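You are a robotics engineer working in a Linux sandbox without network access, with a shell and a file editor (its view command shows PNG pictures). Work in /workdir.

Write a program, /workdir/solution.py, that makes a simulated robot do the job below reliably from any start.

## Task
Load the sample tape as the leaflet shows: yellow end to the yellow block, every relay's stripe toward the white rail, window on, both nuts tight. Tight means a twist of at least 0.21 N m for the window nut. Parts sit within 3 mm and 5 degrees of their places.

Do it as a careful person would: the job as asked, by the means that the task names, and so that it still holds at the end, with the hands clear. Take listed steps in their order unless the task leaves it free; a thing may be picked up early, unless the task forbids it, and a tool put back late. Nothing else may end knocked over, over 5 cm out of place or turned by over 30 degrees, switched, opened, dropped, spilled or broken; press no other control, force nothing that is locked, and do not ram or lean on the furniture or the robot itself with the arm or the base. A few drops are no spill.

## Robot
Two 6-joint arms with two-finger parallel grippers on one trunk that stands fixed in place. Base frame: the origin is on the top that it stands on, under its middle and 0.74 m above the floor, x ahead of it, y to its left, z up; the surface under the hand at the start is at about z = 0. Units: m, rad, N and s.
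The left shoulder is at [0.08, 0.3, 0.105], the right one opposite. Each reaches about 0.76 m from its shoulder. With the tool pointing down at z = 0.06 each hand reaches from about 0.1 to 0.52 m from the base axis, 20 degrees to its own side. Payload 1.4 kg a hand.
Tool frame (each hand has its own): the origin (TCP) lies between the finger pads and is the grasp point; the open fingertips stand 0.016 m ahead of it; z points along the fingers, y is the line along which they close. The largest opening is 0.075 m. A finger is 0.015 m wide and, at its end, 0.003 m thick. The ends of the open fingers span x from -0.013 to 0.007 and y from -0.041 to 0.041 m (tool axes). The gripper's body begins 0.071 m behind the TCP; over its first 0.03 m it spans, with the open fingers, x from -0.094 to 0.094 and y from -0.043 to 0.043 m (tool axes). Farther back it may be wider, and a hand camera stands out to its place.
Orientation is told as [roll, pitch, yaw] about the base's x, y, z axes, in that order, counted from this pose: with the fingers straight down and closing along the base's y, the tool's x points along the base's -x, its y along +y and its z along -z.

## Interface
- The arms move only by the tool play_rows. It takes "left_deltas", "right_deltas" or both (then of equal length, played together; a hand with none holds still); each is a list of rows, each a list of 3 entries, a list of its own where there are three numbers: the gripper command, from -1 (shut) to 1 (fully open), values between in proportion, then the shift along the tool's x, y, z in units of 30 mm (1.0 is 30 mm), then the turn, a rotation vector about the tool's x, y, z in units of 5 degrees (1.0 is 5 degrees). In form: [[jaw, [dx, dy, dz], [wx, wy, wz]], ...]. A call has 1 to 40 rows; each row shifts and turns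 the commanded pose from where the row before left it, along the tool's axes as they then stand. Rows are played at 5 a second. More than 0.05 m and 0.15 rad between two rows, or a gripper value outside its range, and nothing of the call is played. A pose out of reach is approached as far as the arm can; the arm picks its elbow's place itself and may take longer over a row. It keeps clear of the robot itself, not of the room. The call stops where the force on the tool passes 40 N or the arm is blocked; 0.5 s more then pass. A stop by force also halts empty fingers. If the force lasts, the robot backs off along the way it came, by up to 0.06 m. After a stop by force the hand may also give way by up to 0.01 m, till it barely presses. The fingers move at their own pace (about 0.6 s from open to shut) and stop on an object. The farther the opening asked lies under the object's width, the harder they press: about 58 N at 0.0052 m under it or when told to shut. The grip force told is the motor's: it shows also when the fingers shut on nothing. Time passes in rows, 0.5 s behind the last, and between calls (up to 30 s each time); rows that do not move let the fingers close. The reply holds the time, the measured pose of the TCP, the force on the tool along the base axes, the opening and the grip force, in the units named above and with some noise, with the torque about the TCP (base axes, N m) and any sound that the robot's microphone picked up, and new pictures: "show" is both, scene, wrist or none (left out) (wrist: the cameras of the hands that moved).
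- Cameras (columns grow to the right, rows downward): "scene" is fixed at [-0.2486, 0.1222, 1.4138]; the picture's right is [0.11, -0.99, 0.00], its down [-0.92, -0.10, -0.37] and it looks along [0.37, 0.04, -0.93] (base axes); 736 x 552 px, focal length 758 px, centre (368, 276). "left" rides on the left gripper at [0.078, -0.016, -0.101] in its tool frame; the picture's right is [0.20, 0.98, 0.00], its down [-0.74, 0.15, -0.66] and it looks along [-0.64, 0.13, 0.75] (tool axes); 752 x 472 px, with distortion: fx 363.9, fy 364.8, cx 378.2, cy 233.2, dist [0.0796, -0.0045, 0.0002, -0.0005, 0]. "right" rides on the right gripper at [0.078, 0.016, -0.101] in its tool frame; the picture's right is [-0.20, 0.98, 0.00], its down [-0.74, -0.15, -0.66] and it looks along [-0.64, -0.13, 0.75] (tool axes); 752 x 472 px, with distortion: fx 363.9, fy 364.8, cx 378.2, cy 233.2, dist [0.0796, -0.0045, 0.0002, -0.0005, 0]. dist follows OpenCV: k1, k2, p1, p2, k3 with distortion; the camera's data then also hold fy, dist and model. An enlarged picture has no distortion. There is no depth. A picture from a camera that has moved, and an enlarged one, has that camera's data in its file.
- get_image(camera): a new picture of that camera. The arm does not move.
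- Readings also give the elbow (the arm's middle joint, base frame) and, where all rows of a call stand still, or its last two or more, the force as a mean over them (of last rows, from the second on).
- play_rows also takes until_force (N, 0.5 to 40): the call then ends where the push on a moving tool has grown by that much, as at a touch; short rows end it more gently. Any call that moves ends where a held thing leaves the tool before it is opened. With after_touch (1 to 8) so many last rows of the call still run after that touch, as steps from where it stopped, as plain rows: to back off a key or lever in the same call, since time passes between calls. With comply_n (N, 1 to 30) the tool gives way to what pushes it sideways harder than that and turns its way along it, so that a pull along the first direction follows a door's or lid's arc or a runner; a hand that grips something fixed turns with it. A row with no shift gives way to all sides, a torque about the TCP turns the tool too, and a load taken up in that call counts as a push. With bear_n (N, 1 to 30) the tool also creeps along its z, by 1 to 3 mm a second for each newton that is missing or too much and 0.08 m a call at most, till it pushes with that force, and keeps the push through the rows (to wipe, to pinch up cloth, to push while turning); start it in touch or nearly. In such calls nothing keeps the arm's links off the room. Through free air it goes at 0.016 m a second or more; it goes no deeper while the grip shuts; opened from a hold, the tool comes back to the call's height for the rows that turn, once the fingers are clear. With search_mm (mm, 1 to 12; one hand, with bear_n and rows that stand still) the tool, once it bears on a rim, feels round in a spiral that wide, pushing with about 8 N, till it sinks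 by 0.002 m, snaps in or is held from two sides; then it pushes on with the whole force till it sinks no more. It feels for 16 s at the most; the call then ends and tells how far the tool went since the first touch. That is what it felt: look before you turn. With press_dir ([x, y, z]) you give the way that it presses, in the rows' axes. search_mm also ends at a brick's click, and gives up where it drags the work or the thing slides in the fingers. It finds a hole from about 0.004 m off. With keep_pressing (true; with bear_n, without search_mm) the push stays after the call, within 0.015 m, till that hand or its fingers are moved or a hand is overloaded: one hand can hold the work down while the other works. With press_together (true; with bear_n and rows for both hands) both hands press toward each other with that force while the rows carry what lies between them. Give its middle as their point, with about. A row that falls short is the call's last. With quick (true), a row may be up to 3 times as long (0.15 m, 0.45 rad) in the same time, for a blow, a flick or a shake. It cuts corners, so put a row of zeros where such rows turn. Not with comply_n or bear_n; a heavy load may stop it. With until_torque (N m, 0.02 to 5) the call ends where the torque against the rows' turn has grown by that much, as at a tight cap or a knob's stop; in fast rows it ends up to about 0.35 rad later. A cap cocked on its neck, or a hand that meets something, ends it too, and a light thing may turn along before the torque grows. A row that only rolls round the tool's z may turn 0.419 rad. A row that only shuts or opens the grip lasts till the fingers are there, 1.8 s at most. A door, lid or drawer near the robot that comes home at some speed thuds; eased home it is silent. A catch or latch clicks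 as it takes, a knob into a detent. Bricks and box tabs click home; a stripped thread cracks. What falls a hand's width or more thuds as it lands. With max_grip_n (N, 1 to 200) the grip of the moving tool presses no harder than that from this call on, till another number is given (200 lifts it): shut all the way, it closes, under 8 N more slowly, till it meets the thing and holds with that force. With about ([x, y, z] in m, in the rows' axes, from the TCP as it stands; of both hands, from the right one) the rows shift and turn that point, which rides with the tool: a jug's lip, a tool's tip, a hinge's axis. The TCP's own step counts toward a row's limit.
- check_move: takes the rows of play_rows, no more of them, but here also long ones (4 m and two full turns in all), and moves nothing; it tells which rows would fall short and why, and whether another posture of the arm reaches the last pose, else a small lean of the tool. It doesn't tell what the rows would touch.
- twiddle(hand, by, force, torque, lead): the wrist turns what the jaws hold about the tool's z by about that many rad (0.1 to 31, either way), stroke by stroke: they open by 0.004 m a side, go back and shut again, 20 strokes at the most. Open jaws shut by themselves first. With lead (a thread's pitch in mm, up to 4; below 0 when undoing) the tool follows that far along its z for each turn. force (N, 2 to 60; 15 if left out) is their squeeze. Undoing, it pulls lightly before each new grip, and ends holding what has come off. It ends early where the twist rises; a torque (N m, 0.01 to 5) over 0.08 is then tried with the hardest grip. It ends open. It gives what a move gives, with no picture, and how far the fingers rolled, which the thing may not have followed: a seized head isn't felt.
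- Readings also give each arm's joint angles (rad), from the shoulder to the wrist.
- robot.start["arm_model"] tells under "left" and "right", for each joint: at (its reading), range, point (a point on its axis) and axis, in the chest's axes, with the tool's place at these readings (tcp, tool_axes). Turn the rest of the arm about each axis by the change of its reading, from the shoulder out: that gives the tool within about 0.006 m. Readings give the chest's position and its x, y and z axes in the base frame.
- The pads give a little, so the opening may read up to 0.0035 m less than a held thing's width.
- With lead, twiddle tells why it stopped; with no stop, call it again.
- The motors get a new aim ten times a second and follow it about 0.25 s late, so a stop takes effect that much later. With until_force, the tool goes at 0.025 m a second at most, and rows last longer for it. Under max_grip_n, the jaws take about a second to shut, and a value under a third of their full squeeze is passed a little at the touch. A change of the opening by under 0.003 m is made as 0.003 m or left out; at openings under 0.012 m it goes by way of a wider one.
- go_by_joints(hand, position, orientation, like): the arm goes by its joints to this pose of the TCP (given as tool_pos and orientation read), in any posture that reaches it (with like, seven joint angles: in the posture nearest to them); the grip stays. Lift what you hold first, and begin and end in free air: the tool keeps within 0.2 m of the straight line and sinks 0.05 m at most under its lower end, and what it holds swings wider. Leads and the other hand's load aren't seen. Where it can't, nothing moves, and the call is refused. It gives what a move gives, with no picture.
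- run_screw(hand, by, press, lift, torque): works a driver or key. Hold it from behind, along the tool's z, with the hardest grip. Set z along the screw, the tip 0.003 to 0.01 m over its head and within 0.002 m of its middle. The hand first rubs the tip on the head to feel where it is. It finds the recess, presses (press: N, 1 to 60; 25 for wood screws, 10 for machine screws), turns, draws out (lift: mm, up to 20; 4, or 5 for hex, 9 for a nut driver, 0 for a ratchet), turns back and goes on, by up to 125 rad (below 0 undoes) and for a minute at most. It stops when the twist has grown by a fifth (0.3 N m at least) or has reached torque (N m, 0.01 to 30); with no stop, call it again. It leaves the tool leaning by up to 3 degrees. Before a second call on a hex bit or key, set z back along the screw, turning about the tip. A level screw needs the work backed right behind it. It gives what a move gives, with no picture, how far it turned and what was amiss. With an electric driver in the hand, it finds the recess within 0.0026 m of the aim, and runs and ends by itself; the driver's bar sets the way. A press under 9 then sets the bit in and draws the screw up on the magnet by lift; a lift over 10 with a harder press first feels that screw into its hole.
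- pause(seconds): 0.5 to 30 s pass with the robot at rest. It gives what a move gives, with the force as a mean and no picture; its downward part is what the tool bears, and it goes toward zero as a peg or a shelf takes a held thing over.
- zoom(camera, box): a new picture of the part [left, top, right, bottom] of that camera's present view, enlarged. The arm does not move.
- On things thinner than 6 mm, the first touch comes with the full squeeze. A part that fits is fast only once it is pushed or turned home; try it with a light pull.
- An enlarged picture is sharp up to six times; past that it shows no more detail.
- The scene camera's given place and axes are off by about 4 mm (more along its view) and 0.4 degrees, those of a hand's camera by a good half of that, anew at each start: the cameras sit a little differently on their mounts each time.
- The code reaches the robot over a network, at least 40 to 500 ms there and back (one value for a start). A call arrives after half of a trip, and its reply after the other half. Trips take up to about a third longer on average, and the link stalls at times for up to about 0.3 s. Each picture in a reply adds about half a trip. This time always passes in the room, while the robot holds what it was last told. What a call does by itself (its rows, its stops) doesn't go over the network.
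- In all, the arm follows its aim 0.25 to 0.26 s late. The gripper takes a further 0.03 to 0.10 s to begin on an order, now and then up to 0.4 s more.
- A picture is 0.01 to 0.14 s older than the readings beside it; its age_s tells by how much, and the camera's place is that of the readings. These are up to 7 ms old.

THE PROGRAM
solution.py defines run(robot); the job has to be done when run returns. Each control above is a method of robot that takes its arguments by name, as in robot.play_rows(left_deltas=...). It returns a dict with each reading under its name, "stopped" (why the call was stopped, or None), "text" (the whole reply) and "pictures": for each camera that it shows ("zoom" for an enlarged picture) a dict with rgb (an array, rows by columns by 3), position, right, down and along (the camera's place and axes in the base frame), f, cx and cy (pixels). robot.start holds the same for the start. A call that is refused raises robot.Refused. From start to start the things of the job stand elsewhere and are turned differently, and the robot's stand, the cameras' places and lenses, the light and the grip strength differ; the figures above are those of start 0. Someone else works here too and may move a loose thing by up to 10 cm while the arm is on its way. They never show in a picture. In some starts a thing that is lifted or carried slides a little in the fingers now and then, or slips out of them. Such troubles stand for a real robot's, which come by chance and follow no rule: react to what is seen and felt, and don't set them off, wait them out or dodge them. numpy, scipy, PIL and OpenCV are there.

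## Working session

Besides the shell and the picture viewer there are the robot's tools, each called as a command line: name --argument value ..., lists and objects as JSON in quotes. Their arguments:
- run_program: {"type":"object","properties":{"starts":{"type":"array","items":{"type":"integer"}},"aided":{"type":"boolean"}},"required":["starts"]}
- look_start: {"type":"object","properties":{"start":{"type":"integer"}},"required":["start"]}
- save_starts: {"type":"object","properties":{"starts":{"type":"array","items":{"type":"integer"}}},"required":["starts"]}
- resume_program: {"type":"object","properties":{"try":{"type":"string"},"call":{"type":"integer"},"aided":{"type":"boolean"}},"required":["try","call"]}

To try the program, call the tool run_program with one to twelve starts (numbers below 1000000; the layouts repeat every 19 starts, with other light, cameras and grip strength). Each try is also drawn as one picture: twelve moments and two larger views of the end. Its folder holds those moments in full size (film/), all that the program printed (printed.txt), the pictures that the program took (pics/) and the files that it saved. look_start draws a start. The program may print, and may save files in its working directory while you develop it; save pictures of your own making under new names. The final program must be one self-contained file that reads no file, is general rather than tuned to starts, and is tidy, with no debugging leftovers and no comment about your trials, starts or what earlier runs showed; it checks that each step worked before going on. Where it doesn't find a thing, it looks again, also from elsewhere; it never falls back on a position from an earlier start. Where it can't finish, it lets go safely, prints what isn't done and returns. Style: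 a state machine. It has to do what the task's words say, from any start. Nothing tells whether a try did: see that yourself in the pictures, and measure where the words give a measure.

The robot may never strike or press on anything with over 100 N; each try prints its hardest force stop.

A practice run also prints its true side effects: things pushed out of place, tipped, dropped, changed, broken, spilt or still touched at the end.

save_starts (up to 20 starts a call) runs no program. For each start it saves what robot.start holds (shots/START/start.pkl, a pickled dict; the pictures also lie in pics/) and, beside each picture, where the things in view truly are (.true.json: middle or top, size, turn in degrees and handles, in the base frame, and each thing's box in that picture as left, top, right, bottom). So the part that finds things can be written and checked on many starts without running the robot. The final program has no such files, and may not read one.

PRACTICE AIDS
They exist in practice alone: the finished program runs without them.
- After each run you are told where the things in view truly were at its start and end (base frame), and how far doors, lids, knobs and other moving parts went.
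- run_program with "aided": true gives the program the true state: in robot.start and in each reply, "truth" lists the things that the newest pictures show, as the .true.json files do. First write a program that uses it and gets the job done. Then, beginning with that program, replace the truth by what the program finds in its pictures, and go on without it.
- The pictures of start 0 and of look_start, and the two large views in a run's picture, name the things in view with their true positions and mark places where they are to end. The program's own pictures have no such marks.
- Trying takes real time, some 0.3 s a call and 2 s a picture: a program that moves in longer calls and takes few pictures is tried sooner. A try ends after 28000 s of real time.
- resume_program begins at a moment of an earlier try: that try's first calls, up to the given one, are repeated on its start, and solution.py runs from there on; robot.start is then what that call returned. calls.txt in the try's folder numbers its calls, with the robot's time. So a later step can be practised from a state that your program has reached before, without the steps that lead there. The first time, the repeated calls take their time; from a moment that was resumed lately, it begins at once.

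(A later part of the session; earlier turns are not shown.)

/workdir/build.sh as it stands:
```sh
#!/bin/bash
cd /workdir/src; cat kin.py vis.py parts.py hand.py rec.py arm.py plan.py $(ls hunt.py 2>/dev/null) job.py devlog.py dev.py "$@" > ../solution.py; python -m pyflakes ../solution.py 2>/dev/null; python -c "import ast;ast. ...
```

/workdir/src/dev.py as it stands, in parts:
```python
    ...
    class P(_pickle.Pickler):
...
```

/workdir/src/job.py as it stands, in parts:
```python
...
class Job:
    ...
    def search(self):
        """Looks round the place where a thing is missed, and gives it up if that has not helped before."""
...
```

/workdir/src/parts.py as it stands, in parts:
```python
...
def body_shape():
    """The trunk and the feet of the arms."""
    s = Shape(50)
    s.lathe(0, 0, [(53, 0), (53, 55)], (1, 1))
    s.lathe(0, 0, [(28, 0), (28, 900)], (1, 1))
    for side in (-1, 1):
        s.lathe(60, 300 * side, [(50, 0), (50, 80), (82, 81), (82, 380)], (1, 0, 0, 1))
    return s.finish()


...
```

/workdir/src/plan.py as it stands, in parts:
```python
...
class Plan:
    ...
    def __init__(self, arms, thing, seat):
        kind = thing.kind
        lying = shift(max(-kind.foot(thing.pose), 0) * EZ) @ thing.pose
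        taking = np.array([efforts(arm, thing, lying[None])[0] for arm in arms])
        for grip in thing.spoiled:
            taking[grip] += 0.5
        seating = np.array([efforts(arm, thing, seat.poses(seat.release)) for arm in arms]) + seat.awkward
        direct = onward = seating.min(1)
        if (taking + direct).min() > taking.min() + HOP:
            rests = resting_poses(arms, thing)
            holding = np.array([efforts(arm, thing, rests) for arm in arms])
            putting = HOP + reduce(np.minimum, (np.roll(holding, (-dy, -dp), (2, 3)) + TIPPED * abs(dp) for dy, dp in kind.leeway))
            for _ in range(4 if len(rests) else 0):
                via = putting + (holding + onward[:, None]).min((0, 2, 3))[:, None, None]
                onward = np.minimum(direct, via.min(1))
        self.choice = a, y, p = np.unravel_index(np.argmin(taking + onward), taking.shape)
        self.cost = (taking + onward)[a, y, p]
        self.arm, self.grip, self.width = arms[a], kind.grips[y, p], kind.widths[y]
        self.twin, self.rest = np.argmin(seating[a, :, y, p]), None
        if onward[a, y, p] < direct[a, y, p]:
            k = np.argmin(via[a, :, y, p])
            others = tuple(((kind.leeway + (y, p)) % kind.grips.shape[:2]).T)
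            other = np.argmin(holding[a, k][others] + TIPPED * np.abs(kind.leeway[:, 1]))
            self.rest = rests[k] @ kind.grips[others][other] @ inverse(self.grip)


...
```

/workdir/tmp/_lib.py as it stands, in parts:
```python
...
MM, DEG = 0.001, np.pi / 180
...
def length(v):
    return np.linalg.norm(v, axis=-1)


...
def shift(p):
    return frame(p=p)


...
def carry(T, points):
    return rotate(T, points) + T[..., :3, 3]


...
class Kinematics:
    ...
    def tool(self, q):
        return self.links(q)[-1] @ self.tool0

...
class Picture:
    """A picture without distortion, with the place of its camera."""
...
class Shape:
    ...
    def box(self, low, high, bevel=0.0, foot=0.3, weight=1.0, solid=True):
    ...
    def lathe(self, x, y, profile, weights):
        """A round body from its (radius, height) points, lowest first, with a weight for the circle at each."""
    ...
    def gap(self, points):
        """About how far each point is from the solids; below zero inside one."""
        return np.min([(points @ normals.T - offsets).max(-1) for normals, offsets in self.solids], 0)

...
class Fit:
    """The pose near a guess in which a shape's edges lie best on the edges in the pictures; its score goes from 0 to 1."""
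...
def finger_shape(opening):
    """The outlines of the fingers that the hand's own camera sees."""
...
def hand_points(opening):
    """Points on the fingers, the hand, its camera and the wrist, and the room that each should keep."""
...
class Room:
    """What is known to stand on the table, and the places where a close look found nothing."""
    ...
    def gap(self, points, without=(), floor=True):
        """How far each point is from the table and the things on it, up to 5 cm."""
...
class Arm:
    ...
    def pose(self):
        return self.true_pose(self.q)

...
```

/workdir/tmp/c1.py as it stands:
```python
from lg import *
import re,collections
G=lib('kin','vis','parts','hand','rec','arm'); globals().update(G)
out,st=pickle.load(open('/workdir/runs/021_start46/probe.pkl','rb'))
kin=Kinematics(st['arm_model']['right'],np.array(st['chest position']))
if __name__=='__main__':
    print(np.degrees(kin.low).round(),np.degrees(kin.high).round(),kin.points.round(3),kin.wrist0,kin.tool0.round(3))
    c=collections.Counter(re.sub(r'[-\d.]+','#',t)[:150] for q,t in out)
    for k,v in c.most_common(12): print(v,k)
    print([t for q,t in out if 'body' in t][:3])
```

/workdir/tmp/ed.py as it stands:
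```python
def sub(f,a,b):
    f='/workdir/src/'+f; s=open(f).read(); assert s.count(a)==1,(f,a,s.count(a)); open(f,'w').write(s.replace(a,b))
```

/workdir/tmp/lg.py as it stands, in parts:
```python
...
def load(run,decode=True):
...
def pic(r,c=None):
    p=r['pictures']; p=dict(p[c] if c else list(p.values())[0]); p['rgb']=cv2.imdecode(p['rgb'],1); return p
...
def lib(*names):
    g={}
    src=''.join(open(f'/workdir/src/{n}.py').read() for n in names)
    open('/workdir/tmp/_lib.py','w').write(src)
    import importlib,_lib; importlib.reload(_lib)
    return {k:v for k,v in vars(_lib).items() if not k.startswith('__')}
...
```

```bash
cd /workdir/tmp; cat > c2.py <<'E'
from c1 import *
np.set_printoptions(precision=3,suppress=True,linewidth=200)
free=[];hit=[]
for q,t in out:
    m=re.search(r'\(row (\d+): ([^;]*)',t)
    if not m: free+=list(q[[-1,-3,-6]]); continue
    k=int(m.group(1))
    if 'body' in m.group(2): hit.append(q[k]); free+=list(q[max(k-4,0):k-1])
    else: print(t[:200])
free,hit=np.array(free),np.array(hit); print(len(free),len(hit))
if __name__=='__main__':
    room=Room(); pts,keep=hand_points(.045)
    def spare(q): return (room.gap(carry(kin.tool(q)[:,None],pts),floor=False)-keep)
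    s=spare(hit); print('hit spare',np.percentile(s.min(1),[0,10,25,50,75,90,100])); print('free',np.percentile(spare(free).min(1),[0,1,10,25,50]))
    T=kin.tool(hit); r=length((T[:,:3,3]-kin.base)[:,:2])
    for k in np.argsort(-s.min(1))[:150:5]: print(np.degrees(hit[k]).round(),T[k,:3,3],'r%.3f s%.3f'%(r[k],s[k].min()),(pts[s[k].argmin()]*1000).round())
E
python c2.py
```

```text
4200 215
hit spare [-0.038 -0.029 -0.022 -0.015  0.001  0.017  0.034]
free [-0.036 -0.03  -0.017 -0.003  0.013]
[ 70.   6. 128.  75.  88.  56.] [ 0.065 -0.162  0.042] r0.138 s0.034 [  6. -26.   8.]
[-112.   -3.  129.   75.   91.   66.] [ 0.045 -0.439  0.055] r0.140 s0.029 [  6. -48. -58.]
[ 78.   3. 135.  72.  79.  85.] [ 0.011 -0.161  0.031] r0.147 s0.023 [-62. -44. -48.]
[ 63.  -8. 132.  81. 103. 100.] [ 0.111 -0.184  0.055] r0.126 s0.020 [-62. -44. -48.]
[-98.  -5. 138.  68.  87.  94.] [ 0.093 -0.439  0.021] r0.143 s0.017 [-62. -44. -48.]
[-100.   -8.  141.   63.   82.   66.] [ 0.099 -0.432  0.024] r0.138 s0.014 [  6. -48. -58.]
[-92.   4. 142.  66.  63.  49.] [ 0.163 -0.395  0.039] r0.141 s0.012 [  6. -48. -58.]
[-111.  -19.  138.   66.   88.   57.] [ 0.054 -0.438  0.054] r0.139 s0.009 [  6. -48. -68.]
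[-45. -14. 136.  71. 102. -49.] [ 0.092 -0.428  0.066] r0.132 s0.006 [  6.  48. -58.]
[ 86. -26. 141.  66.  76. -79.] [ 0.072 -0.163  0.048] r0.137 s0.003 [  6.  48. -68.]
[-73. -15. 134.  75.  86. -59.] [ 0.069 -0.419  0.065] r0.119 s0.002 [  6.  48. -58.]
[ 56.  -9. 133.  78.  73. -58.] [ 0.106 -0.208  0.062] r0.103 s0.001 [  6.  44. -48.]
[-66. -23. 139.  67.  88. -56.] [ 0.084 -0.428  0.055] r0.131 s-0.001 [ 10.  45. -85.]
[ 66. -27. 144.  62.  84.  53.] [ 0.062 -0.162  0.047] r0.137 s-0.002 [ 10. -45. -85.]
[ 98. -26. 140.  71.  97. -64.] [ 0.104 -0.179  0.068] r0.128 s-0.005 [  6.  48. -68.]
[106. -26. 145.  70. 129.  95.] [ 0.096 -0.17   0.047] r0.135 s-0.008 [ 10. -45. -85.]
[ 85.   9. 116.  74.  81. -79.] [ 0.097 -0.094  0.047] r0.209 s-0.009 [-104.    0. -140.]
[ 96.  -1.  96.  73.  84. -14.] [ 0.027 -0.029  0.163] r0.272 s-0.010 [-37.  35. -26.]
[ 91.   1.  94.  82.  78. -35.] [ 0.045 -0.048  0.166] r0.253 s-0.012 [-90.  45. -85.]
[89. 16. 82. 77. 77. 44.] [-0.001  0.032  0.15 ] r0.337 s-0.013 [  6. -25.  16.]
[101.   1.  92.  79.  98.  -4.] [ 0.037 -0.036  0.174] r0.265 s-0.014 [-37.  35. -26.]
[-49. -32. 153.  33. 106.  14.] [ 0.155 -0.464  0.022] r0.190 s-0.015 [  65.  -28. -115.]
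[ 95.  14. 122.  81. 103.  27.] [ 0.067 -0.175  0.057] r0.125 s-0.016 [ -44.   45. -200.]
[ -22.   -1.  140.   80.   83. -103.] [ 0.123 -0.349  0.028] r0.080 s-0.016 [-49.  40. -38.]
[-18. -17. 138.  83.  78. -96.] [ 0.14  -0.336  0.058] r0.088 s-0.017 [-15.  35. -26.]
[87.  5. 98. 50. 83. 39.] [0.031 0.078 0.146] r0.379 s-0.018 [  65.   28. -115.]
[ 95.   2.  93.  75.  86. -36.] [ 0.051 -0.014  0.162] r0.286 s-0.018 [-49.  40. -38.]
[100.   1.  95.  76. 106. -33.] [ 0.079 -0.022  0.172] r0.278 s-0.018 [-62.  44. -48.]
[96. 13. 80. 80. 93. 11.] [0.026 0.012 0.163] r0.313 s-0.020 [  6.  31. -16.]
[99.  1. 90. 74. 92.  5.] [ 0.017 -0.014  0.179] r0.289 s-0.020 [-17.  22.   0.]
```

```bash
cd /workdir/tmp; cat > c3.py <<'E'
from c2 import *
from scipy.optimize import differential_evolution
pts,keep=hand_points(.045)
def near(q):
    T=kin.tool(q); m=length((T[:,:3,3]-kin.base)[:,:2])<.24; m&=T[:,1,3]<-.12
    return carry(T[m][:,None],pts),q[m]
(H,qh),(F,qf)=near(hit),near(free); print(len(H),len(F))
def gap(P,x):
    b=np.max([P[...,0]-x[0],np.abs(P[...,1]+.3)-x[1],P[...,2]-x[2]],0)
    r=length((P-kin.base)[...,:2])
    c=np.maximum(r-x[3],P[...,2]-x[4])
    return (np.minimum(np.minimum(b,c),r-x[5])-keep).min(1)
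def cost(x): return 8*np.maximum(gap(H,x),0).sum()+np.maximum(-gap(F,x),0).sum()
r=differential_evolution(cost,[(.05,.2),(.05,.17),(0,.15),(.03,.13),(.05,.3),(0,.1)],seed=0,maxiter=60,popsize=10); x=r.x; print(x,r.fun)
print('hit',np.percentile(gap(H,x),[0,10,25,50,75,90,100]),'free',np.percentile(gap(F,x),[0,1,5,10,25,50]))
g=gap(H,x)
for k in np.argsort(-g)[:8]: print(np.degrees(qh[k]).round(),kin.tool(qh[k])[:3,3],g[k])
E
python c3.py
```

```text
4200 215
93 3180
[0.102 0.112 0.056 0.059 0.218 0.054] 1.1343094048206457
hit [-0.022 -0.011 -0.009 -0.005 -0.001 -0.     0.052] free [-0.014 -0.004  0.003  0.006  0.014  0.026]
[ 84.  15. 110.  82.  82.  -4.] [ 0.059 -0.121  0.075] 0.052267395193707156
[101.   4. 115.  82. 100.  62.] [ 0.019 -0.129  0.081] 0.032184516373835154
[101.  -3. 117.  80. 105.  10.] [ 0.063 -0.139  0.106] 0.0181205495207055
[ 56.  -9. 133.  78.  73. -58.] [ 0.106 -0.208  0.062] 0.0018060788592971846
[ 84. -16. 140.  47. 112.   2.] [ 0.138 -0.131  0.038] 0.0014159832963279405
[-49.  -5. 131.  83. 114.  85.] [ 0.11  -0.401  0.06 ] 0.0010928058269403657
[-51.  -3. 136.  76.  99.  71.] [ 0.132 -0.366  0.039] 0.00041029869099959426
[ 95.  14. 122.  81. 103.  27.] [ 0.067 -0.175  0.057] 0.00036966530838081907
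```

```bash
cd /workdir/tmp; python - <<'E'
from ed import sub
sub('parts.py','''        s.lathe(60, 300 * side, [(50, 0), (50, 80), (82, 81), (82, 380)], (1, 0, 0, 1))
''','''        s.lathe(60, 300 * side, [(68, 0), (68, 380)], (1, 1))
        s.box((-20, 185 * side, 0), (104, 415 * side, 58))
''')
sub('plan.py','taking[grip] += 0.5','taking[grip] += 1.0')
E
python show.py 20_42 2>/dev/null | grep "pockets\|trouble\|DROP\|rub \|range" | awk '{k=$0; sub(/.*off\[/,"",k); if ($0 ~ /pockets/) {printf "%s:%s ", $1, substr(k,1,index(k," ")-1)} else print "\n" $0}' | cut -c1-400 | grep -v '^$'
```

```text
102 212s rub radius=0.00
103 216s rub radius=0.01
104 219s rub radius=0.01
140 254s DROP relay (338 314 93 y-179 t179)
140 254s trouble test drop of the relay
187:0.1 193:0.0 200:0.1 205:0.0 
230 399s DROP relay (273 9 54 y177 t180)
230 399s trouble test drop of the relay
252:0.2 259:-0.0 265:-0.1 270:0.2 
283 465s DROP relay (75 49 62 y142 t179)
283 465s trouble test drop of the relay
305:0.1 311:0.1 318:0.1 323:0.0 339:0.1 346:0.0 352:0.0 357:0.1 360:-0.2 363:0.0 
378 594s DROP relay (222 -103 53 y161 t165)
378 594s trouble test drop of the relay
404:0.1 410:0.1 416:0.1 421:0.0 438:-0.0 444:0.0 450:0.0 455:0.0 
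466 715s trouble the relay is not between the fingers
477 729s trouble the relay is not between the fingers
488 742s trouble the relay is not between the fingers
524:0.0 530:0.1 537:0.0 542:-0.0 
553 825s trouble the relay is not between the fingers
570:0.0 573:0.2 578:-0.1 584:-0.0 587:-0.8 590:-0.1 
614 896s rub radius=0.00
615 900s rub radius=0.01
617 904s rub radius=0.01
631 917s rub radius=0.00
632 921s rub radius=0.01
633 924s rub radius=0.01
654 952s trouble the nut is not between the fingers
665 968s trouble the nut is not between the fingers
678 987s trouble the nut is not between the fingers
689 1004s trouble the nut is not between the fingers
750 1130s trouble the nut is not between the fingers
767 1164s DROP nut (355 341 152 y-135 t179)
767 1164s trouble test drop of the nut
947 1482s trouble the nut is not between the fingers
1048 1747s trouble no hand can take the nut
1067 1832s trouble no hand can take the nut
```

```bash
cd /workdir/tmp; python show.py 20_42 456 500 2>/dev/null | grep -v "found" | cut -c1-130 | head -48; python show.py 20_42 560 645 2>/dev/null | grep -v "found" | cut -c1-130
```

```text
456 700s  RELAY (287 190 28 y-90 t0) score=0.80 check off[0.4 -0.9 2.3|0.7 0.2 -0.5] right_way=True
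456 700s  choose
456 700s  inspect
459 706s  RELAY (281 -179 17 y-5 t0) score=0.74 inspect
459 706s  approach
459 706s plan right choice=(1, 0, 0) cost=1.92 rest(130 0 8 y0 t0)
461 709s  RELAY (281 -176 17 y-5 t0) score=0.80 approach
461 709s  grasp
463 712s step off[0.1 -0.5 -9.0|0.0 0.0 0.0] push=1.00
464 713s step off[-0.4 -0.7 -4.0|0.0 0.0 0.0] push=1.40
465 713s step off[0.3 0.1 -0.2|0.0 0.0 0.1] push=1.40
466 715s closed opening=0.0 width=24.0 off[-0.4 0.4 -0.3|0.7 0.3 -0.2]
466 715s trouble the relay is not between the fingers
466 715s  recover
468 717s  choose
468 717s  inspect
470 718s  RELAY (281 -176 18 y-5 t1) score=0.79 inspect
470 718s  approach
470 718s plan right choice=(1, 1, 0) cost=1.93 rest(130 0 8 y-90 t0)
472 724s  RELAY (283 -179 18 y-5 t1) score=0.73 approach
472 724s  grasp
474 726s step off[0.4 0.4 -8.4|0.0 0.0 0.0] push=1.00
475 727s step off[-0.0 0.1 -3.6|0.0 0.0 0.0] push=1.50
476 728s step off[0.7 0.2 0.5|0.0 0.0 0.0] push=0.70
477 729s closed opening=0.0 width=15.0 off[-0.4 -0.7 -1.0|-0.4 0.1 0.1]
477 729s trouble the relay is not between the fingers
477 729s  recover
479 731s  choose
479 731s  inspect
481 734s  RELAY (383 -210 16 y60 t0) score=0.79 inspect
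481 734s  approach
481 734s plan right choice=(1, 0, 0) cost=1.95 rest(130 0 8 y0 t0)
483 737s  RELAY (382 -209 16 y59 t0) score=0.82 approach
483 737s  grasp
485 739s step off[-0.1 -1.1 -8.0|0.0 0.0 0.2] push=0.60
486 740s step off[1.5 0.1 -1.9|0.0 0.0 0.2] push=0.50
487 741s step off[1.2 0.0 -0.9|0.0 0.0 0.2] push=1.40
488 742s closed opening=0.0 width=24.0 off[-0.4 -0.7 0.5|-0.6 0.4 -0.2]
488 742s trouble the relay is not between the fingers
488 742s  recover
490 744s  choose
490 744s  inspect
492 746s  RELAY (382 -206 16 y60 t0) score=0.79 inspect
492 746s  approach
492 746s plan right choice=(1, 0, 23) cost=1.96 rest(170 60 8 y30 t0)
494 748s  RELAY (383 -209 14 y59 t0) score=0.80 approach
494 748s  grasp
496 751s step off[0.6 2.0 -8.6|0.0 0.0 -0.4] push=0.60
561 836s step off[0.5 4.0 -6.8|0.0 0.0 -0.0] push=0.80
562 836s step off[-0.3 1.3 -3.1|0.0 0.0 0.0] push=0.70
563 837s step off[1.2 -1.2 -0.4|0.0 0.0 -0.1] push=0.70
564 838s step off[1.0 -0.5 0.0|0.0 0.0 0.0] push=-0.20
565 839s closed opening=15.1 width=15.0 off[-0.2 -0.2 -0.6|-0.5 0.2 0.1]
567 840s  RELAY (279 -172 45 y-2 t1) score=0.69 held off[-1.6 2.7 -0.1|0.8 -0.4 -0.1]
567 840s  bring
569 845s  RELAY (335 143 71 y-89 t2) score=0.73 held off[-0.7 3.1 -1.6|1.2 -0.0 -0.2]
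570 845s  FILLED_JIG (280 230 1 y-88 t1) score=0.42 wide
570 845s  STRIP (282 230 17 y-88 t1) score=0.88 pockets off[0.0 1.1 16.0|-0.0 -0.1 0.1]
570 845s  insert
572 848s step off[-2.6 0.6 -0.2|0.0 0.0 -0.4] push=1.50
573 848s  RELAY (287 144 51 y-88 t1) score=0.75 held off[-0.7 3.2 -1.6|1.6 -0.3 0.2]
573 848s  FILLED_JIG (281 230 1 y-88 t1) score=0.21 site off[0.6 0.6 0.1|-0.0 -0.0 0.0]
573 848s  STRIP (282 229 17 y-88 t1) score=0.31 pockets off[0.2 0.8 16.0|-0.0 -0.1 0.0]
573 848s miss off[0.2 2.1 24.5|-0.8 -1.2 -0.2]
573 848s step off[-2.3 -0.1 -3.6|0.0 0.0 0.2] push=1.50
574 849s step off[0.7 -0.0 -0.7|0.0 0.0 0.2] push=0.40
574 849s step off[0.7 0.1 -7.9|0.0 0.0 0.2] push=0.40
575 850s step off[0.2 -1.3 -7.2|0.0 0.0 0.1] push=0.90
576 850s step off[0.5 -0.8 -2.5|0.0 0.0 0.1] push=0.30
577 851s step off[0.7 -0.7 0.3|0.0 0.0 0.1] push=0.50
578 851s  RELAY (284 146 39 y-88 t1) score=0.67 held off[-0.9 3.7 -1.2|1.8 -0.2 -0.4]
578 851s  FILLED_JIG (281 231 1 y-88 t1) score=0.26 site off[-0.5 0.5 0.1|-0.0 -0.0 0.1]
578 851s  STRIP (282 230 17 y-88 t1) score=0.42 pockets off[-0.1 0.7 16.0|-0.0 -0.1 0.1]
578 851s miss off[0.5 -0.5 13.1|-0.7 -1.1 0.2]
578 851s step off[0.3 0.2 -1.5|0.0 0.0 -0.3] push=0.50
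579 852s step off[0.6 0.4 0.2|0.0 0.0 -0.2] push=0.20
579 852s miss off[0.5 -0.8 11.5|-0.6 -0.8 0.2]
581 854s  check
584 863s  FILLED_JIG (286 229 0 y-90 t1) score=0.54 wide
584 863s  STRIP (287 230 16 y-90 t1) score=0.60 pockets off[-0.0 1.0 16.0|-0.0 -0.1 0.4]
585 863s  RELAY (287 147 28 y-89 t1) score=0.05 check off[-1.0 0.1 0.7|0.0 -0.1 0.7] right_way=True
587 866s  FILLED_JIG (286 229 -1 y-90 t0) score=0.60 wide
587 866s  STRIP (287 230 15 y-90 t1) score=0.57 pockets off[-0.8 0.7 16.0|-0.0 -0.1 0.1]
588 866s  RELAY (286 145 31 y-89 t0) score=0.20 check off[0.5 -1.6 4.6|0.1 0.4 1.0] right_way=True
590 869s  FILLED_JIG (285 226 0 y-90 t1) score=0.60 wide
590 869s  STRIP (285 226 16 y-90 t1) score=0.73 pockets off[-0.1 -0.0 16.0|-0.0 -0.1 0.2]
591 869s  RELAY (287 141 30 y-90 t1) score=0.86 check off[1.5 0.9 3.0|-0.2 0.2 -0.7] right_way=True
591 869s  choose
591 869s  inspect
593 873s  WINDOW (393 576 8 y75 t2) score=0.77 inspect
593 873s  approach
593 873s plan left choice=(0, 10, 23) cost=0.18 rest=None
595 878s  WINDOW (395 573 9 y75 t0) score=0.79 approach
595 878s  grasp
597 880s step off[1.8 1.9 -9.5|0.0 0.0 0.3] push=0.60
598 882s step off[0.4 0.5 -2.4|0.0 0.0 0.3] push=1.60
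599 882s step off[0.4 0.4 0.2|0.0 0.0 0.2] push=1.00
600 883s closed opening=20.9 width=22.0 off[-0.5 0.3 -0.0|0.4 0.5 -0.1]
602 885s  WINDOW (390 572 33 y75 t2) score=0.76 held off[0.0 -0.1 0.0|0.3 0.5 -0.1]
602 885s  bring
604 888s  WINDOW (335 229 70 y89 t1) score=0.73 held off[-0.1 0.1 0.2|0.4 0.4 -0.1]
605 888s  FILLED_JIG (287 225 0 y-90 t0) score=0.61 wide
605 888s  insert
607 891s step off[3.0 -1.7 -5.9|0.0 0.0 0.3] push=-1.00
608 892s step off[0.6 -0.1 -4.4|0.0 0.0 0.0] push=-0.40
609 893s step off[-1.2 0.4 -3.4|0.0 0.0 0.1] push=-0.30
610 894s step off[0.2 -0.1 -0.3|0.0 0.0 0.0] push=0.70
611 894s  WINDOW (287 225 64 y90 t1) score=0.75 held off[-0.4 0.1 0.6|0.2 0.4 -0.1]
611 894s  FILLED_JIG (287 225 0 y-90 t0) score=0.57 site off[-0.4 -0.1 0.0|-0.0 -0.0 0.2]
611 894s miss off[-0.3 0.1 26.0|0.4 0.3 -0.1]
611 894s step off[-0.2 0.2 -3.5|0.0 0.0 0.1] push=0.70
612 895s step off[0.2 -0.1 -0.8|0.0 0.0 -0.1] push=-0.10
612 895s step off[0.1 -0.1 -8.8|0.0 0.0 -0.1] push=-0.10
613 896s step off[0.5 -0.4 -6.0|0.0 0.0 -0.1] push=0.20
614 896s step off[-0.1 -0.7 -5.1|0.0 0.0 -0.1] push=5.20
614 896s rub radius=0.00
615 900s step off[-1.3 0.7 -5.2|0.0 0.0 -0.3] push=4.00
615 900s rub radius=0.01
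616 903s step off[-1.8 -2.5 -4.2|0.0 0.0 -0.3] push=1.10
617 904s step off[-1.7 -2.3 -4.0|0.0 0.0 -0.4] push=4.80
617 904s rub radius=0.01
618 907s step off[-2.0 -2.9 -1.4|0.0 0.0 0.2] push=2.10
619 908s step off[-1.6 -2.5 -1.2|0.0 0.0 0.2] push=2.60
620 909s step off[-1.4 -2.3 -1.0|0.0 0.0 0.2] push=2.60
621 910s step off[-1.1 -2.2 -0.9|0.0 0.0 0.1] push=4.00
622 910s  WINDOW (288 227 54 y91 t3) score=0.75 held off[-1.3 0.2 0.3|1.2 5.8 -1.2]
622 910s  FILLED_JIG (286 226 -1 y-90 t1) score=0.53 site off[-0.5 -1.5 -0.8|-0.6 0.1 0.2]
622 910s miss off[1.7 -1.3 16.7|2.1 2.3 0.7]
624 912s step off[1.8 -0.9 -7.4|0.0 0.0 0.2] push=0.00
625 913s step off[0.5 -0.7 -4.7|0.0 0.0 0.1] push=0.20
626 914s step off[1.0 -0.6 -2.1|0.0 0.0 0.1] push=-0.90
627 915s step off[0.5 0.7 -0.5|0.0 0.0 -0.2] push=-0.30
628 915s  WINDOW (286 224 63 y91 t1) score=0.73 held off[-1.3 0.3 0.4|1.2 5.8 -1.2]
628 915s  FILLED_JIG (287 225 0 y-90 t0) score=0.56 site off[-0.2 -0.4 -0.0|-0.0 -0.0 0.2]
628 915s miss off[-0.6 1.0 25.6|0.8 0.2 0.1]
628 915s step off[0.6 0.5 -3.2|0.0 0.0 -0.1] push=-0.30
629 916s step off[-0.2 -0.5 1.3|0.0 0.0 -0.3] push=-0.60
629 916s step off[-0.2 -0.5 -6.7|0.0 0.0 -0.3] push=-0.60
630 916s step off[-0.8 0.3 -5.8|0.0 0.0 -0.2] push=2.20
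631 917s step off[-1.1 -0.7 -5.3|0.0 0.0 -0.3] push=4.30
631 917s rub radius=0.00
632 921s step off[-2.2 1.2 -5.3|0.0 0.0 0.3] push=5.30
632 921s rub radius=0.01
633 924s step off[-4.6 1.7 -5.3|0.0 0.0 0.5] push=4.20
633 924s rub radius=0.01
634 928s step off[-1.1 -3.7 1.7|0.0 0.0 0.1] push=-0.40
635 928s  WINDOW (288 229 51 y90 t2) score=0.72 held off[-0.9 0.0 -0.1|1.0 5.7 -1.0]
635 928s  FILLED_JIG (287 226 0 y-90 t0) score=0.56 site off[-0.9 -0.7 0.0|-0.0 -0.0 0.3]
635 928s miss off[3.1 -0.8 13.1|0.6 -1.4 -0.2]
635 928s step off[-1.1 -2.4 -13.1|0.0 0.0 0.2] push=-0.40
636 929s step off[0.7 -1.2 -8.5|0.0 0.0 0.4] push=0.80
637 930s step off[0.1 -1.2 -5.7|0.0 0.0 0.0] push=-0.60
638 930s step off[-0.1 -1.0 -5.1|0.0 0.0 -0.0] push=0.80
639 931s step off[0.0 -0.9 -3.7|0.0 0.0 -0.0] push=3.60
639 931s miss off[1.6 0.2 3.7|0.3 -1.5 0.0]
641 933s  check
643 935s  FILLED_JIG (288 226 -0 y-90 t0) score=0.55 wide
644 935s  WINDOW (288 226 38 y-89 t0) score=0.67 check off[0.1 0.0 0.7|0.0 -0.0 0.6] right_way=True
644 935s  choose
644 935s  inspect
```

```bash
cd /workdir/tmp; python show.py 20_42 0 80 2>/dev/null | grep "mount\|calib" | cut -c1-130 | sed -n '1,3p;$p'; python show.py 20_42 496 560 2>/dev/null | grep -v "found\|step off" | cut -c1-130; python show.py -p 20_42 461,470,472,537,542,570,573,578,585 3 .66
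```

```text
15 21s mount score=0.85 off[-2.7 0.1 1.0|0.2 0.1 0.1]
40 59s mount score=0.46 off[-1.0 1.6 5.2|0.0 0.1 -0.1]
52 76s calibrate n=12 rms=0.94 worst=2.96 (287 232 0 y-90 t0)
78 155s calibrate n=24 rms=1.03 worst=3.13 (286 230 0 y-90 t0)
501 755s closed opening=22.7 width=24.0 off[0.3 0.1 -1.7|-0.4 0.0 -0.2]
503 756s  RELAY (378 -209 46 y60 t2) score=0.74 held off[0.8 3.6 -4.5|-1.1 1.6 -1.0]
503 756s  set_down
509 766s  inspect
512 774s  RELAY (169 60 14 y29 t1) score=0.71 inspect
512 774s  approach
512 774s plan left choice=(0, 0, 0) cost=0.28 rest=None
514 777s  RELAY (169 59 13 y29 t0) score=0.80 approach
514 777s  grasp
519 782s closed opening=23.0 width=24.0 off[0.3 0.5 -0.4|-0.5 -0.5 0.0]
521 784s  RELAY (167 63 41 y29 t2) score=0.87 held off[-0.2 -0.1 -0.0|-0.5 1.1 0.0]
521 784s  bring
523 788s  RELAY (336 167 82 y-89 t2) score=0.89 held off[-0.2 -0.2 0.1|-0.7 -0.2 -0.0]
524 788s  FILLED_JIG (287 227 1 y-90 t0) score=0.55 wide
524 788s  STRIP (287 227 17 y-90 t0) score=0.70 pockets off[0.0 0.2 16.0|-0.0 -0.1 -0.0]
524 788s  insert
530 794s  RELAY (286 167 53 y-90 t1) score=0.92 held off[0.3 -0.3 -0.7|-0.4 -0.1 -0.0]
530 794s  FILLED_JIG (286 226 1 y-90 t0) score=0.37 site off[0.9 -0.7 0.0|-0.0 0.0 -0.1]
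530 794s  STRIP (286 226 17 y-90 t0) score=0.60 pockets off[0.1 0.0 16.0|-0.0 -0.1 0.0]
530 794s miss off[-1.2 0.1 25.8|-0.2 -0.8 0.1]
537 799s  RELAY (286 165 41 y-90 t1) score=0.91 held off[0.1 -0.2 -0.3|-0.5 -0.5 -0.0]
537 799s  FILLED_JIG (286 226 1 y-90 t0) score=0.36 site off[1.1 -0.8 -0.0|0.0 0.0 -0.0]
537 799s  STRIP (286 226 17 y-90 t0) score=0.67 pockets off[0.0 -0.1 16.0|-0.0 -0.1 0.1]
537 799s miss off[0.6 -0.2 13.3|-0.0 -1.2 -0.1]
538 800s miss off[-0.3 -0.0 11.5|-0.0 -0.7 -0.2]
540 802s  check
542 804s  FILLED_JIG (285 227 2 y-90 t1) score=0.53 wide
542 804s  STRIP (285 227 18 y-90 t1) score=0.67 pockets off[-0.0 0.1 16.0|-0.0 -0.1 -0.0]
543 804s  RELAY (286 167 30 y-90 t1) score=0.84 check off[-0.7 0.7 1.7|-0.2 -0.3 -0.1] right_way=True
543 804s  choose
543 804s  inspect
546 813s  RELAY (281 -176 18 y-5 t1) score=0.77 inspect
546 813s  approach
546 813s plan right choice=(1, 1, 22) cost=0.84 rest=None
548 820s  RELAY (283 -181 15 y-6 t1) score=0.77 approach
548 820s  grasp
553 825s closed opening=0.0 width=15.0 off[0.5 -0.9 -0.2|-0.4 0.2 0.2]
553 825s trouble the relay is not between the fingers
553 825s  recover
555 827s  choose
555 827s  inspect
557 830s  RELAY (280 -174 18 y-1 t1) score=0.76 inspect
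557 830s  approach
557 830s plan right choice=(1, 1, 22) cost=1.36 rest=None
559 833s  RELAY (282 -175 14 y-1 t1) score=0.77 approach
559 833s  grasp
```

View /workdir/tmp/a.png

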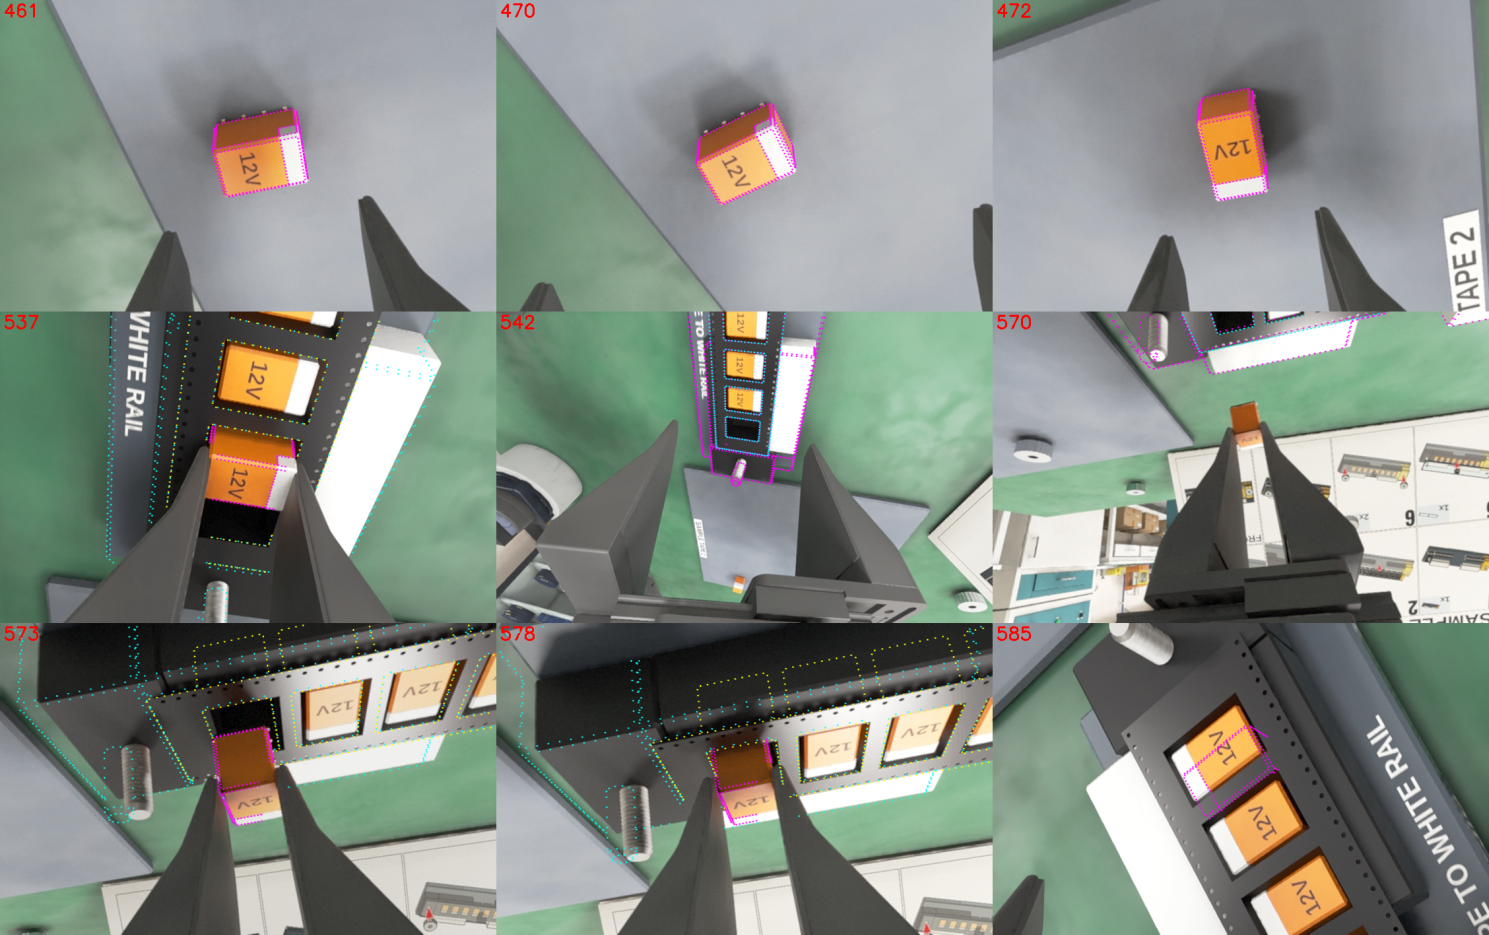

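```bash
cd /workdir/tmp; python show.py 20_42 126 524 2>/dev/null | grep "wide\|check off\|DROP\|closed" | cut -c1-110 | awk '{$2="";print}' | paste - - | cut -c1-200; cat > m1.py <<'E'
from lg import *
import os,time
G=lib('kin','vis','parts','hand','rec','arm'); globals().update(G)
np.set_printoptions(precision=1,suppress=True,linewidth=200,sign=' ')
def sets(run):
    pics=[]; last=None; out=[]
    for nm,kw,r in load(run):
        if nm=='zoom': last=r
        if nm=='note' and kw['what']=='picture': pics.append((last,kw))
        if nm=='note' and kw['what']=='mount':
            P=[Picture(pic(r)) for r,k in pics[-6:]]
            for p in P: p.pose=pics[-1][1]['mount']
            out.append((P,pics[-1][1]['opening'],kw))
            if len(out)==2: return out
    return out
if __name__=='__main__':
  for run in sorted(sum((glob.glob('/workdir/runs/'+a) for a in sys.argv[1:]),[])):
    for P,o,kw in sets(run):
        shape=finger_shape(o); t0=time.time()
        starts=MM*4*np.vstack([np.zeros(3),np.array(list(np.ndindex(2,2,2)))*2-1])
        F=[Fit(P,shape,shift(s),(16,12,8,6,4,3,2),[4*MM]*3+[.25*DEG]*3) for s in starts]; b=max(F,key=lambda f:f.score)
        print(run[-11:],'%.2f'%kw['score'],kw['off'][:3]*1000,'-> %.2f'%b.score,b.pose[:3,3]*1000,sum(f.score>b.score-.03 for f in F),'%.1fs'%(time.time()-t0))
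E
python m1.py '018*' '019*' '020*' 2>&1 | paste - - | cut -c1-200
```

```text
126  STRIP (286 229 15 y-90 t1) score=0.82 check off[0.1 0.0 -1.1|-0.2 -0.1 0.2] right_way=True	135  closed opening=15.1 width=15.0 off[-0.7 -0.5 -0.8|-0.3 0.2 -0.1]
140  DROP relay (338 314 93 y-179 t179)	165  closed opening=23.0 width=24.0 off[-0.0 -0.5 -1.1|-0.8 -0.3 -0.3]
182  closed opening=23.0 width=24.0 off[-0.3 1.0 -1.0|0.3 0.5 -0.2]	187  FILLED_JIG (286 230 0 y-90 t0) score=0.67 wide
205  FILLED_JIG (285 230 2 y-90 t0) score=0.66 wide	206  RELAY (285 314 29 y-90 t1) score=0.84 check off[-0.3 0.5 1.0|-0.1 -0.2 -0.0] right_way=True
227  closed opening=23.0 width=24.0 off[-0.5 -0.3 -1.8|-0.4 0.4 0.1]	230  DROP relay (273 9 54 y177 t180)
247  closed opening=15.1 width=15.0 off[-0.2 0.5 -2.4|0.6 0.2 -0.1]	252  FILLED_JIG (287 229 0 y-90 t0) score=0.73 wide
270  FILLED_JIG (286 229 -0 y-90 t1) score=0.72 wide	271  RELAY (286 288 29 y-90 t0) score=0.87 check off[0.8 -0.6 2.6|0.2 -0.6 -0.2] right_way=True
280  closed opening=15.1 width=15.0 off[0.4 -0.1 -0.5|-0.4 0.5 -0.1]	283  DROP relay (75 49 62 y142 t179)
300  closed opening=23.0 width=24.0 off[-0.5 -0.2 -1.1|0.4 0.2 -0.1]	305  FILLED_JIG (286 228 1 y-90 t1) score=0.71 wide
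323  FILLED_JIG (285 230 2 y-90 t0) score=0.64 wide	324  RELAY (285 266 29 y-90 t0) score=0.84 check off[-0.4 0.6 1.4|-0.1 -0.2 -0.1] right_way=True
334  closed opening=15.1 width=15.0 off[0.0 0.1 -1.5|-0.5 0.4 0.1]	339  FILLED_JIG (287 229 -1 y-89 t1) score=0.76 wide
357  FILLED_JIG (286 230 -0 y-90 t0) score=0.57 wide	358  RELAY (284 240 32 y-90 t0) score=0.51 check off[1.7 -2.6 5.3|0.2 -0.0 -0.0] right_way=True
360  FILLED_JIG (287 229 -0 y-90 t0) score=0.57 wide	361  RELAY (285 241 32 y-90 t0) score=0.32 check off[-0.1 -2.6 5.6|0.2 -0.0 -0.0] right_way=True
363  FILLED_JIG (285 226 0 y-90 t1) score=0.69 wide	364  RELAY (285 236 30 y-90 t1) score=0.84 check off[1.9 -0.3 2.9|0.4 0.4 -0.0] right_way=True
375  closed opening=15.1 width=15.0 off[-0.9 -0.3 -2.5|-0.6 0.7 -0.2]	378  DROP relay (222 -103 53 y161 t165)
399  closed opening=23.0 width=24.0 off[-0.8 -0.4 -5.0|0.2 0.0 0.3]	404  FILLED_JIG (287 226 1 y-90 t0) score=0.65 wide
421  FILLED_JIG (285 227 2 y-90 t1) score=0.60 wide	422  RELAY (285 216 30 y-89 t1) score=0.74 check off[-1.0 -0.2 1.4|-0.1 -0.4 1.2] right_way=True
433  closed opening=15.1 width=15.0 off[-0.4 -0.0 -1.2|0.2 1.0 -0.3]	438  FILLED_JIG (287 227 -2 y-90 t0) score=0.58 wide
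455  FILLED_JIG (287 226 -0 y-89 t0) score=0.66 wide	456  RELAY (287 190 28 y-90 t0) score=0.80 check off[0.4 -0.9 2.3|0.7 0.2 -0.5] right_way=True
466  closed opening=0.0 width=24.0 off[-0.4 0.4 -0.3|0.7 0.3 -0.2]	477  closed opening=0.0 width=15.0 off[-0.4 -0.7 -1.0|-0.4 0.1 0.1]
488  closed opening=0.0 width=24.0 off[-0.4 -0.7 0.5|-0.6 0.4 -0.2]	501  closed opening=22.7 width=24.0 off[0.3 0.1 -1.7|-0.4 0.0 -0.2]
519  closed opening=23.0 width=24.0 off[0.3 0.5 -0.4|-0.5 -0.5 0.0]	524  FILLED_JIG (287 227 1 y-90 t0) score=0.55 wide
/018_start0 0.87 [-0.7 -0.5  3.6] -> 0.87 [-0.7 -0.5  3.6] 3 0.3s	/018_start1 0.88 [-0.3 -3.1 -1.5] -> 0.88 [-0.3 -3.1 -1.5] 5 0.3s
/018_start1 0.90 [-1.9 -0.1  4.5] -> 0.90 [-1.9 -0.1  4.5] 3 0.4s	018_start10 0.90 [ 1.8 -1.1 -3.2] -> 0.90 [ 1.8 -1.1 -3.2] 2 0.3s
018_start10 0.83 [-0.7 -0.2 -0.5] -> 0.83 [-0.7 -0.2 -0.5] 3 0.4s	018_start11 0.87 [ 1.8 -0.  -0.3] -> 0.87 [ 1.8 -0.  -0.3] 5 0.2s
018_start11 0.88 [-1.9 -0.9  3. ] -> 0.88 [-1.9 -0.9  3. ] 6 0.2s	018_start12 0.86 [-5.2 -0.7  1.8] -> 0.86 [-5.2 -0.7  1.8] 4 0.2s
018_start15 0.85 [ 0.3  1.6 -0.8] -> 0.85 [ 0.3  1.6 -0.8] 5 0.2s	018_start15 0.87 [ 0.1 -0.7  0. ] -> 0.87 [ 0.1 -0.7  0. ] 3 0.2s
018_start17 0.86 [ 2.1  0.  -0.4] -> 0.87 [ 2.1  0.  -0.4] 3 0.2s	018_start17 0.85 [ 5.3 -0.7 -3.2] -> 0.85 [ 5.3 -0.7 -3.3] 4 0.3s
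/018_start3 0.86 [ 0.3 -2.1  1.3] -> 0.86 [ 0.3 -2.1  1.3] 5 0.3s	/018_start3 0.87 [ 0.9  1.5 -2.3] -> 0.88 [ 0.9  1.5 -2.3] 4 0.3s
/018_start4 0.88 [-2.1  0.8 -0.7] -> 0.88 [-2.1  0.8 -0.7] 4 0.3s	/018_start4 0.50 [-1.9 -3.3  1.9] -> 0.85 [ 1.9 -4.3 -4. ] 4 0.3s
/018_start6 0.86 [ 0.3  0.1  3.4] -> 0.86 [ 0.3  0.1  3.5] 3 0.3s	/018_start7 0.89 [ 0.8 -0.5  0.8] -> 0.89 [ 0.8 -0.5  0.8] 3 0.3s
/018_start7 0.86 [-2.   1.3  0.3] -> 0.86 [-2.   1.4  0.3] 4 0.3s	/018_start9 0.85 [ 3.2 -1.2 -3.1] -> 0.85 [ 3.2 -1.2 -3.1] 3 0.3s
/018_start9 0.88 [ 0.3 -1.2 -2.6] -> 0.88 [ 0.3 -1.2 -2.6] 4 0.4s	019_start19 0.83 [-1.   0.8 -2.2] -> 0.83 [-1.   0.8 -2.2] 4 0.4s
019_start19 0.87 [ 1.5  3.1 -2.7] -> 0.87 [ 1.5  3.1 -2.7] 4 0.4s	019_start20 0.87 [ 1.8 -0.6 -2.8] -> 0.87 [ 1.8 -0.6 -2.8] 4 0.4s
019_start20 0.88 [ 2.8 -0.8 -4.7] -> 0.88 [ 2.8 -0.8 -4.7] 3 0.4s	019_start22 0.89 [ 0.4  0.3  1.3] -> 0.89 [ 0.4  0.3  1.3] 3 0.4s
019_start22 0.91 [-0.7 -1.1  1.3] -> 0.91 [-0.7 -1.2  1.3] 6 0.4s	019_start26 0.88 [-0.6  1.   1.6] -> 0.88 [-0.6  1.   1.6] 3 0.4s
019_start26 0.86 [-2.1  0.6  2. ] -> 0.86 [-2.1  0.6  2. ] 3 0.4s	019_start29 0.89 [-0.8 -1.6  1.8] -> 0.89 [-0.8 -1.6  1.8] 5 0.5s
019_start29 0.84 [-0.2  0.1 -2.4] -> 0.84 [-0.2  0.1 -2.4] 4 0.4s	019_start36 0.86 [ 1.3 -0.9  2. ] -> 0.86 [ 1.3 -0.9  2. ] 4 0.4s
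019_start36 0.87 [-1.3 -0.   0.9] -> 0.87 [-1.3 -0.   0.9] 4 0.4s	020_start40 0.87 [ 1.7  1.6 -0.7] -> 0.87 [ 1.7  1.6 -0.7] 3 0.3s
020_start40 0.88 [-0.3  3.2 -0.7] -> 0.88 [-0.3  3.2 -0.7] 5 0.3s	020_start42 0.85 [-2.7  0.1  1. ] -> 0.85 [-2.7  0.1  1. ] 5 0.3s
020_start42 0.46 [-1.   1.6  5.2] -> 0.84 [ 3.7  5.  -2.7] 2 0.3s	020_start43 0.87 [-2.4 -1.7 -2.7] -> 0.87 [-2.4 -1.7 -2.7] 3 0.3s
020_start43 0.83 [ 5.6  0.  -2.5] -> 0.83 [ 5.6  0.  -2.5] 4 0.3s	020_start44 0.87 [-0.2 -0.9  1. ] -> 0.87 [-0.2 -0.9  1. ] 3 0.3s
020_start44 0.85 [-5.8  1.2  6. ] -> 0.85 [-5.8  1.2  6. ] 3 0.3s	020_start46 0.90 [-2.1 -1.1  2. ] -> 0.90 [-2.1 -1.1  2. ] 3 0.3s
020_start46 0.89 [ 0.3  2.1  0.2] -> 0.89 [ 0.3  2.1  0.2] 5 0.3s	020_start47 0.87 [-2.9 -0.5  0.7] -> 0.87 [-2.9 -0.5  0.7] 3 0.3s
020_start47 0.86 [ 3.6  0.4 -4.1] -> 0.86 [ 3.6  0.4 -4.2] 5 0.4s	
```

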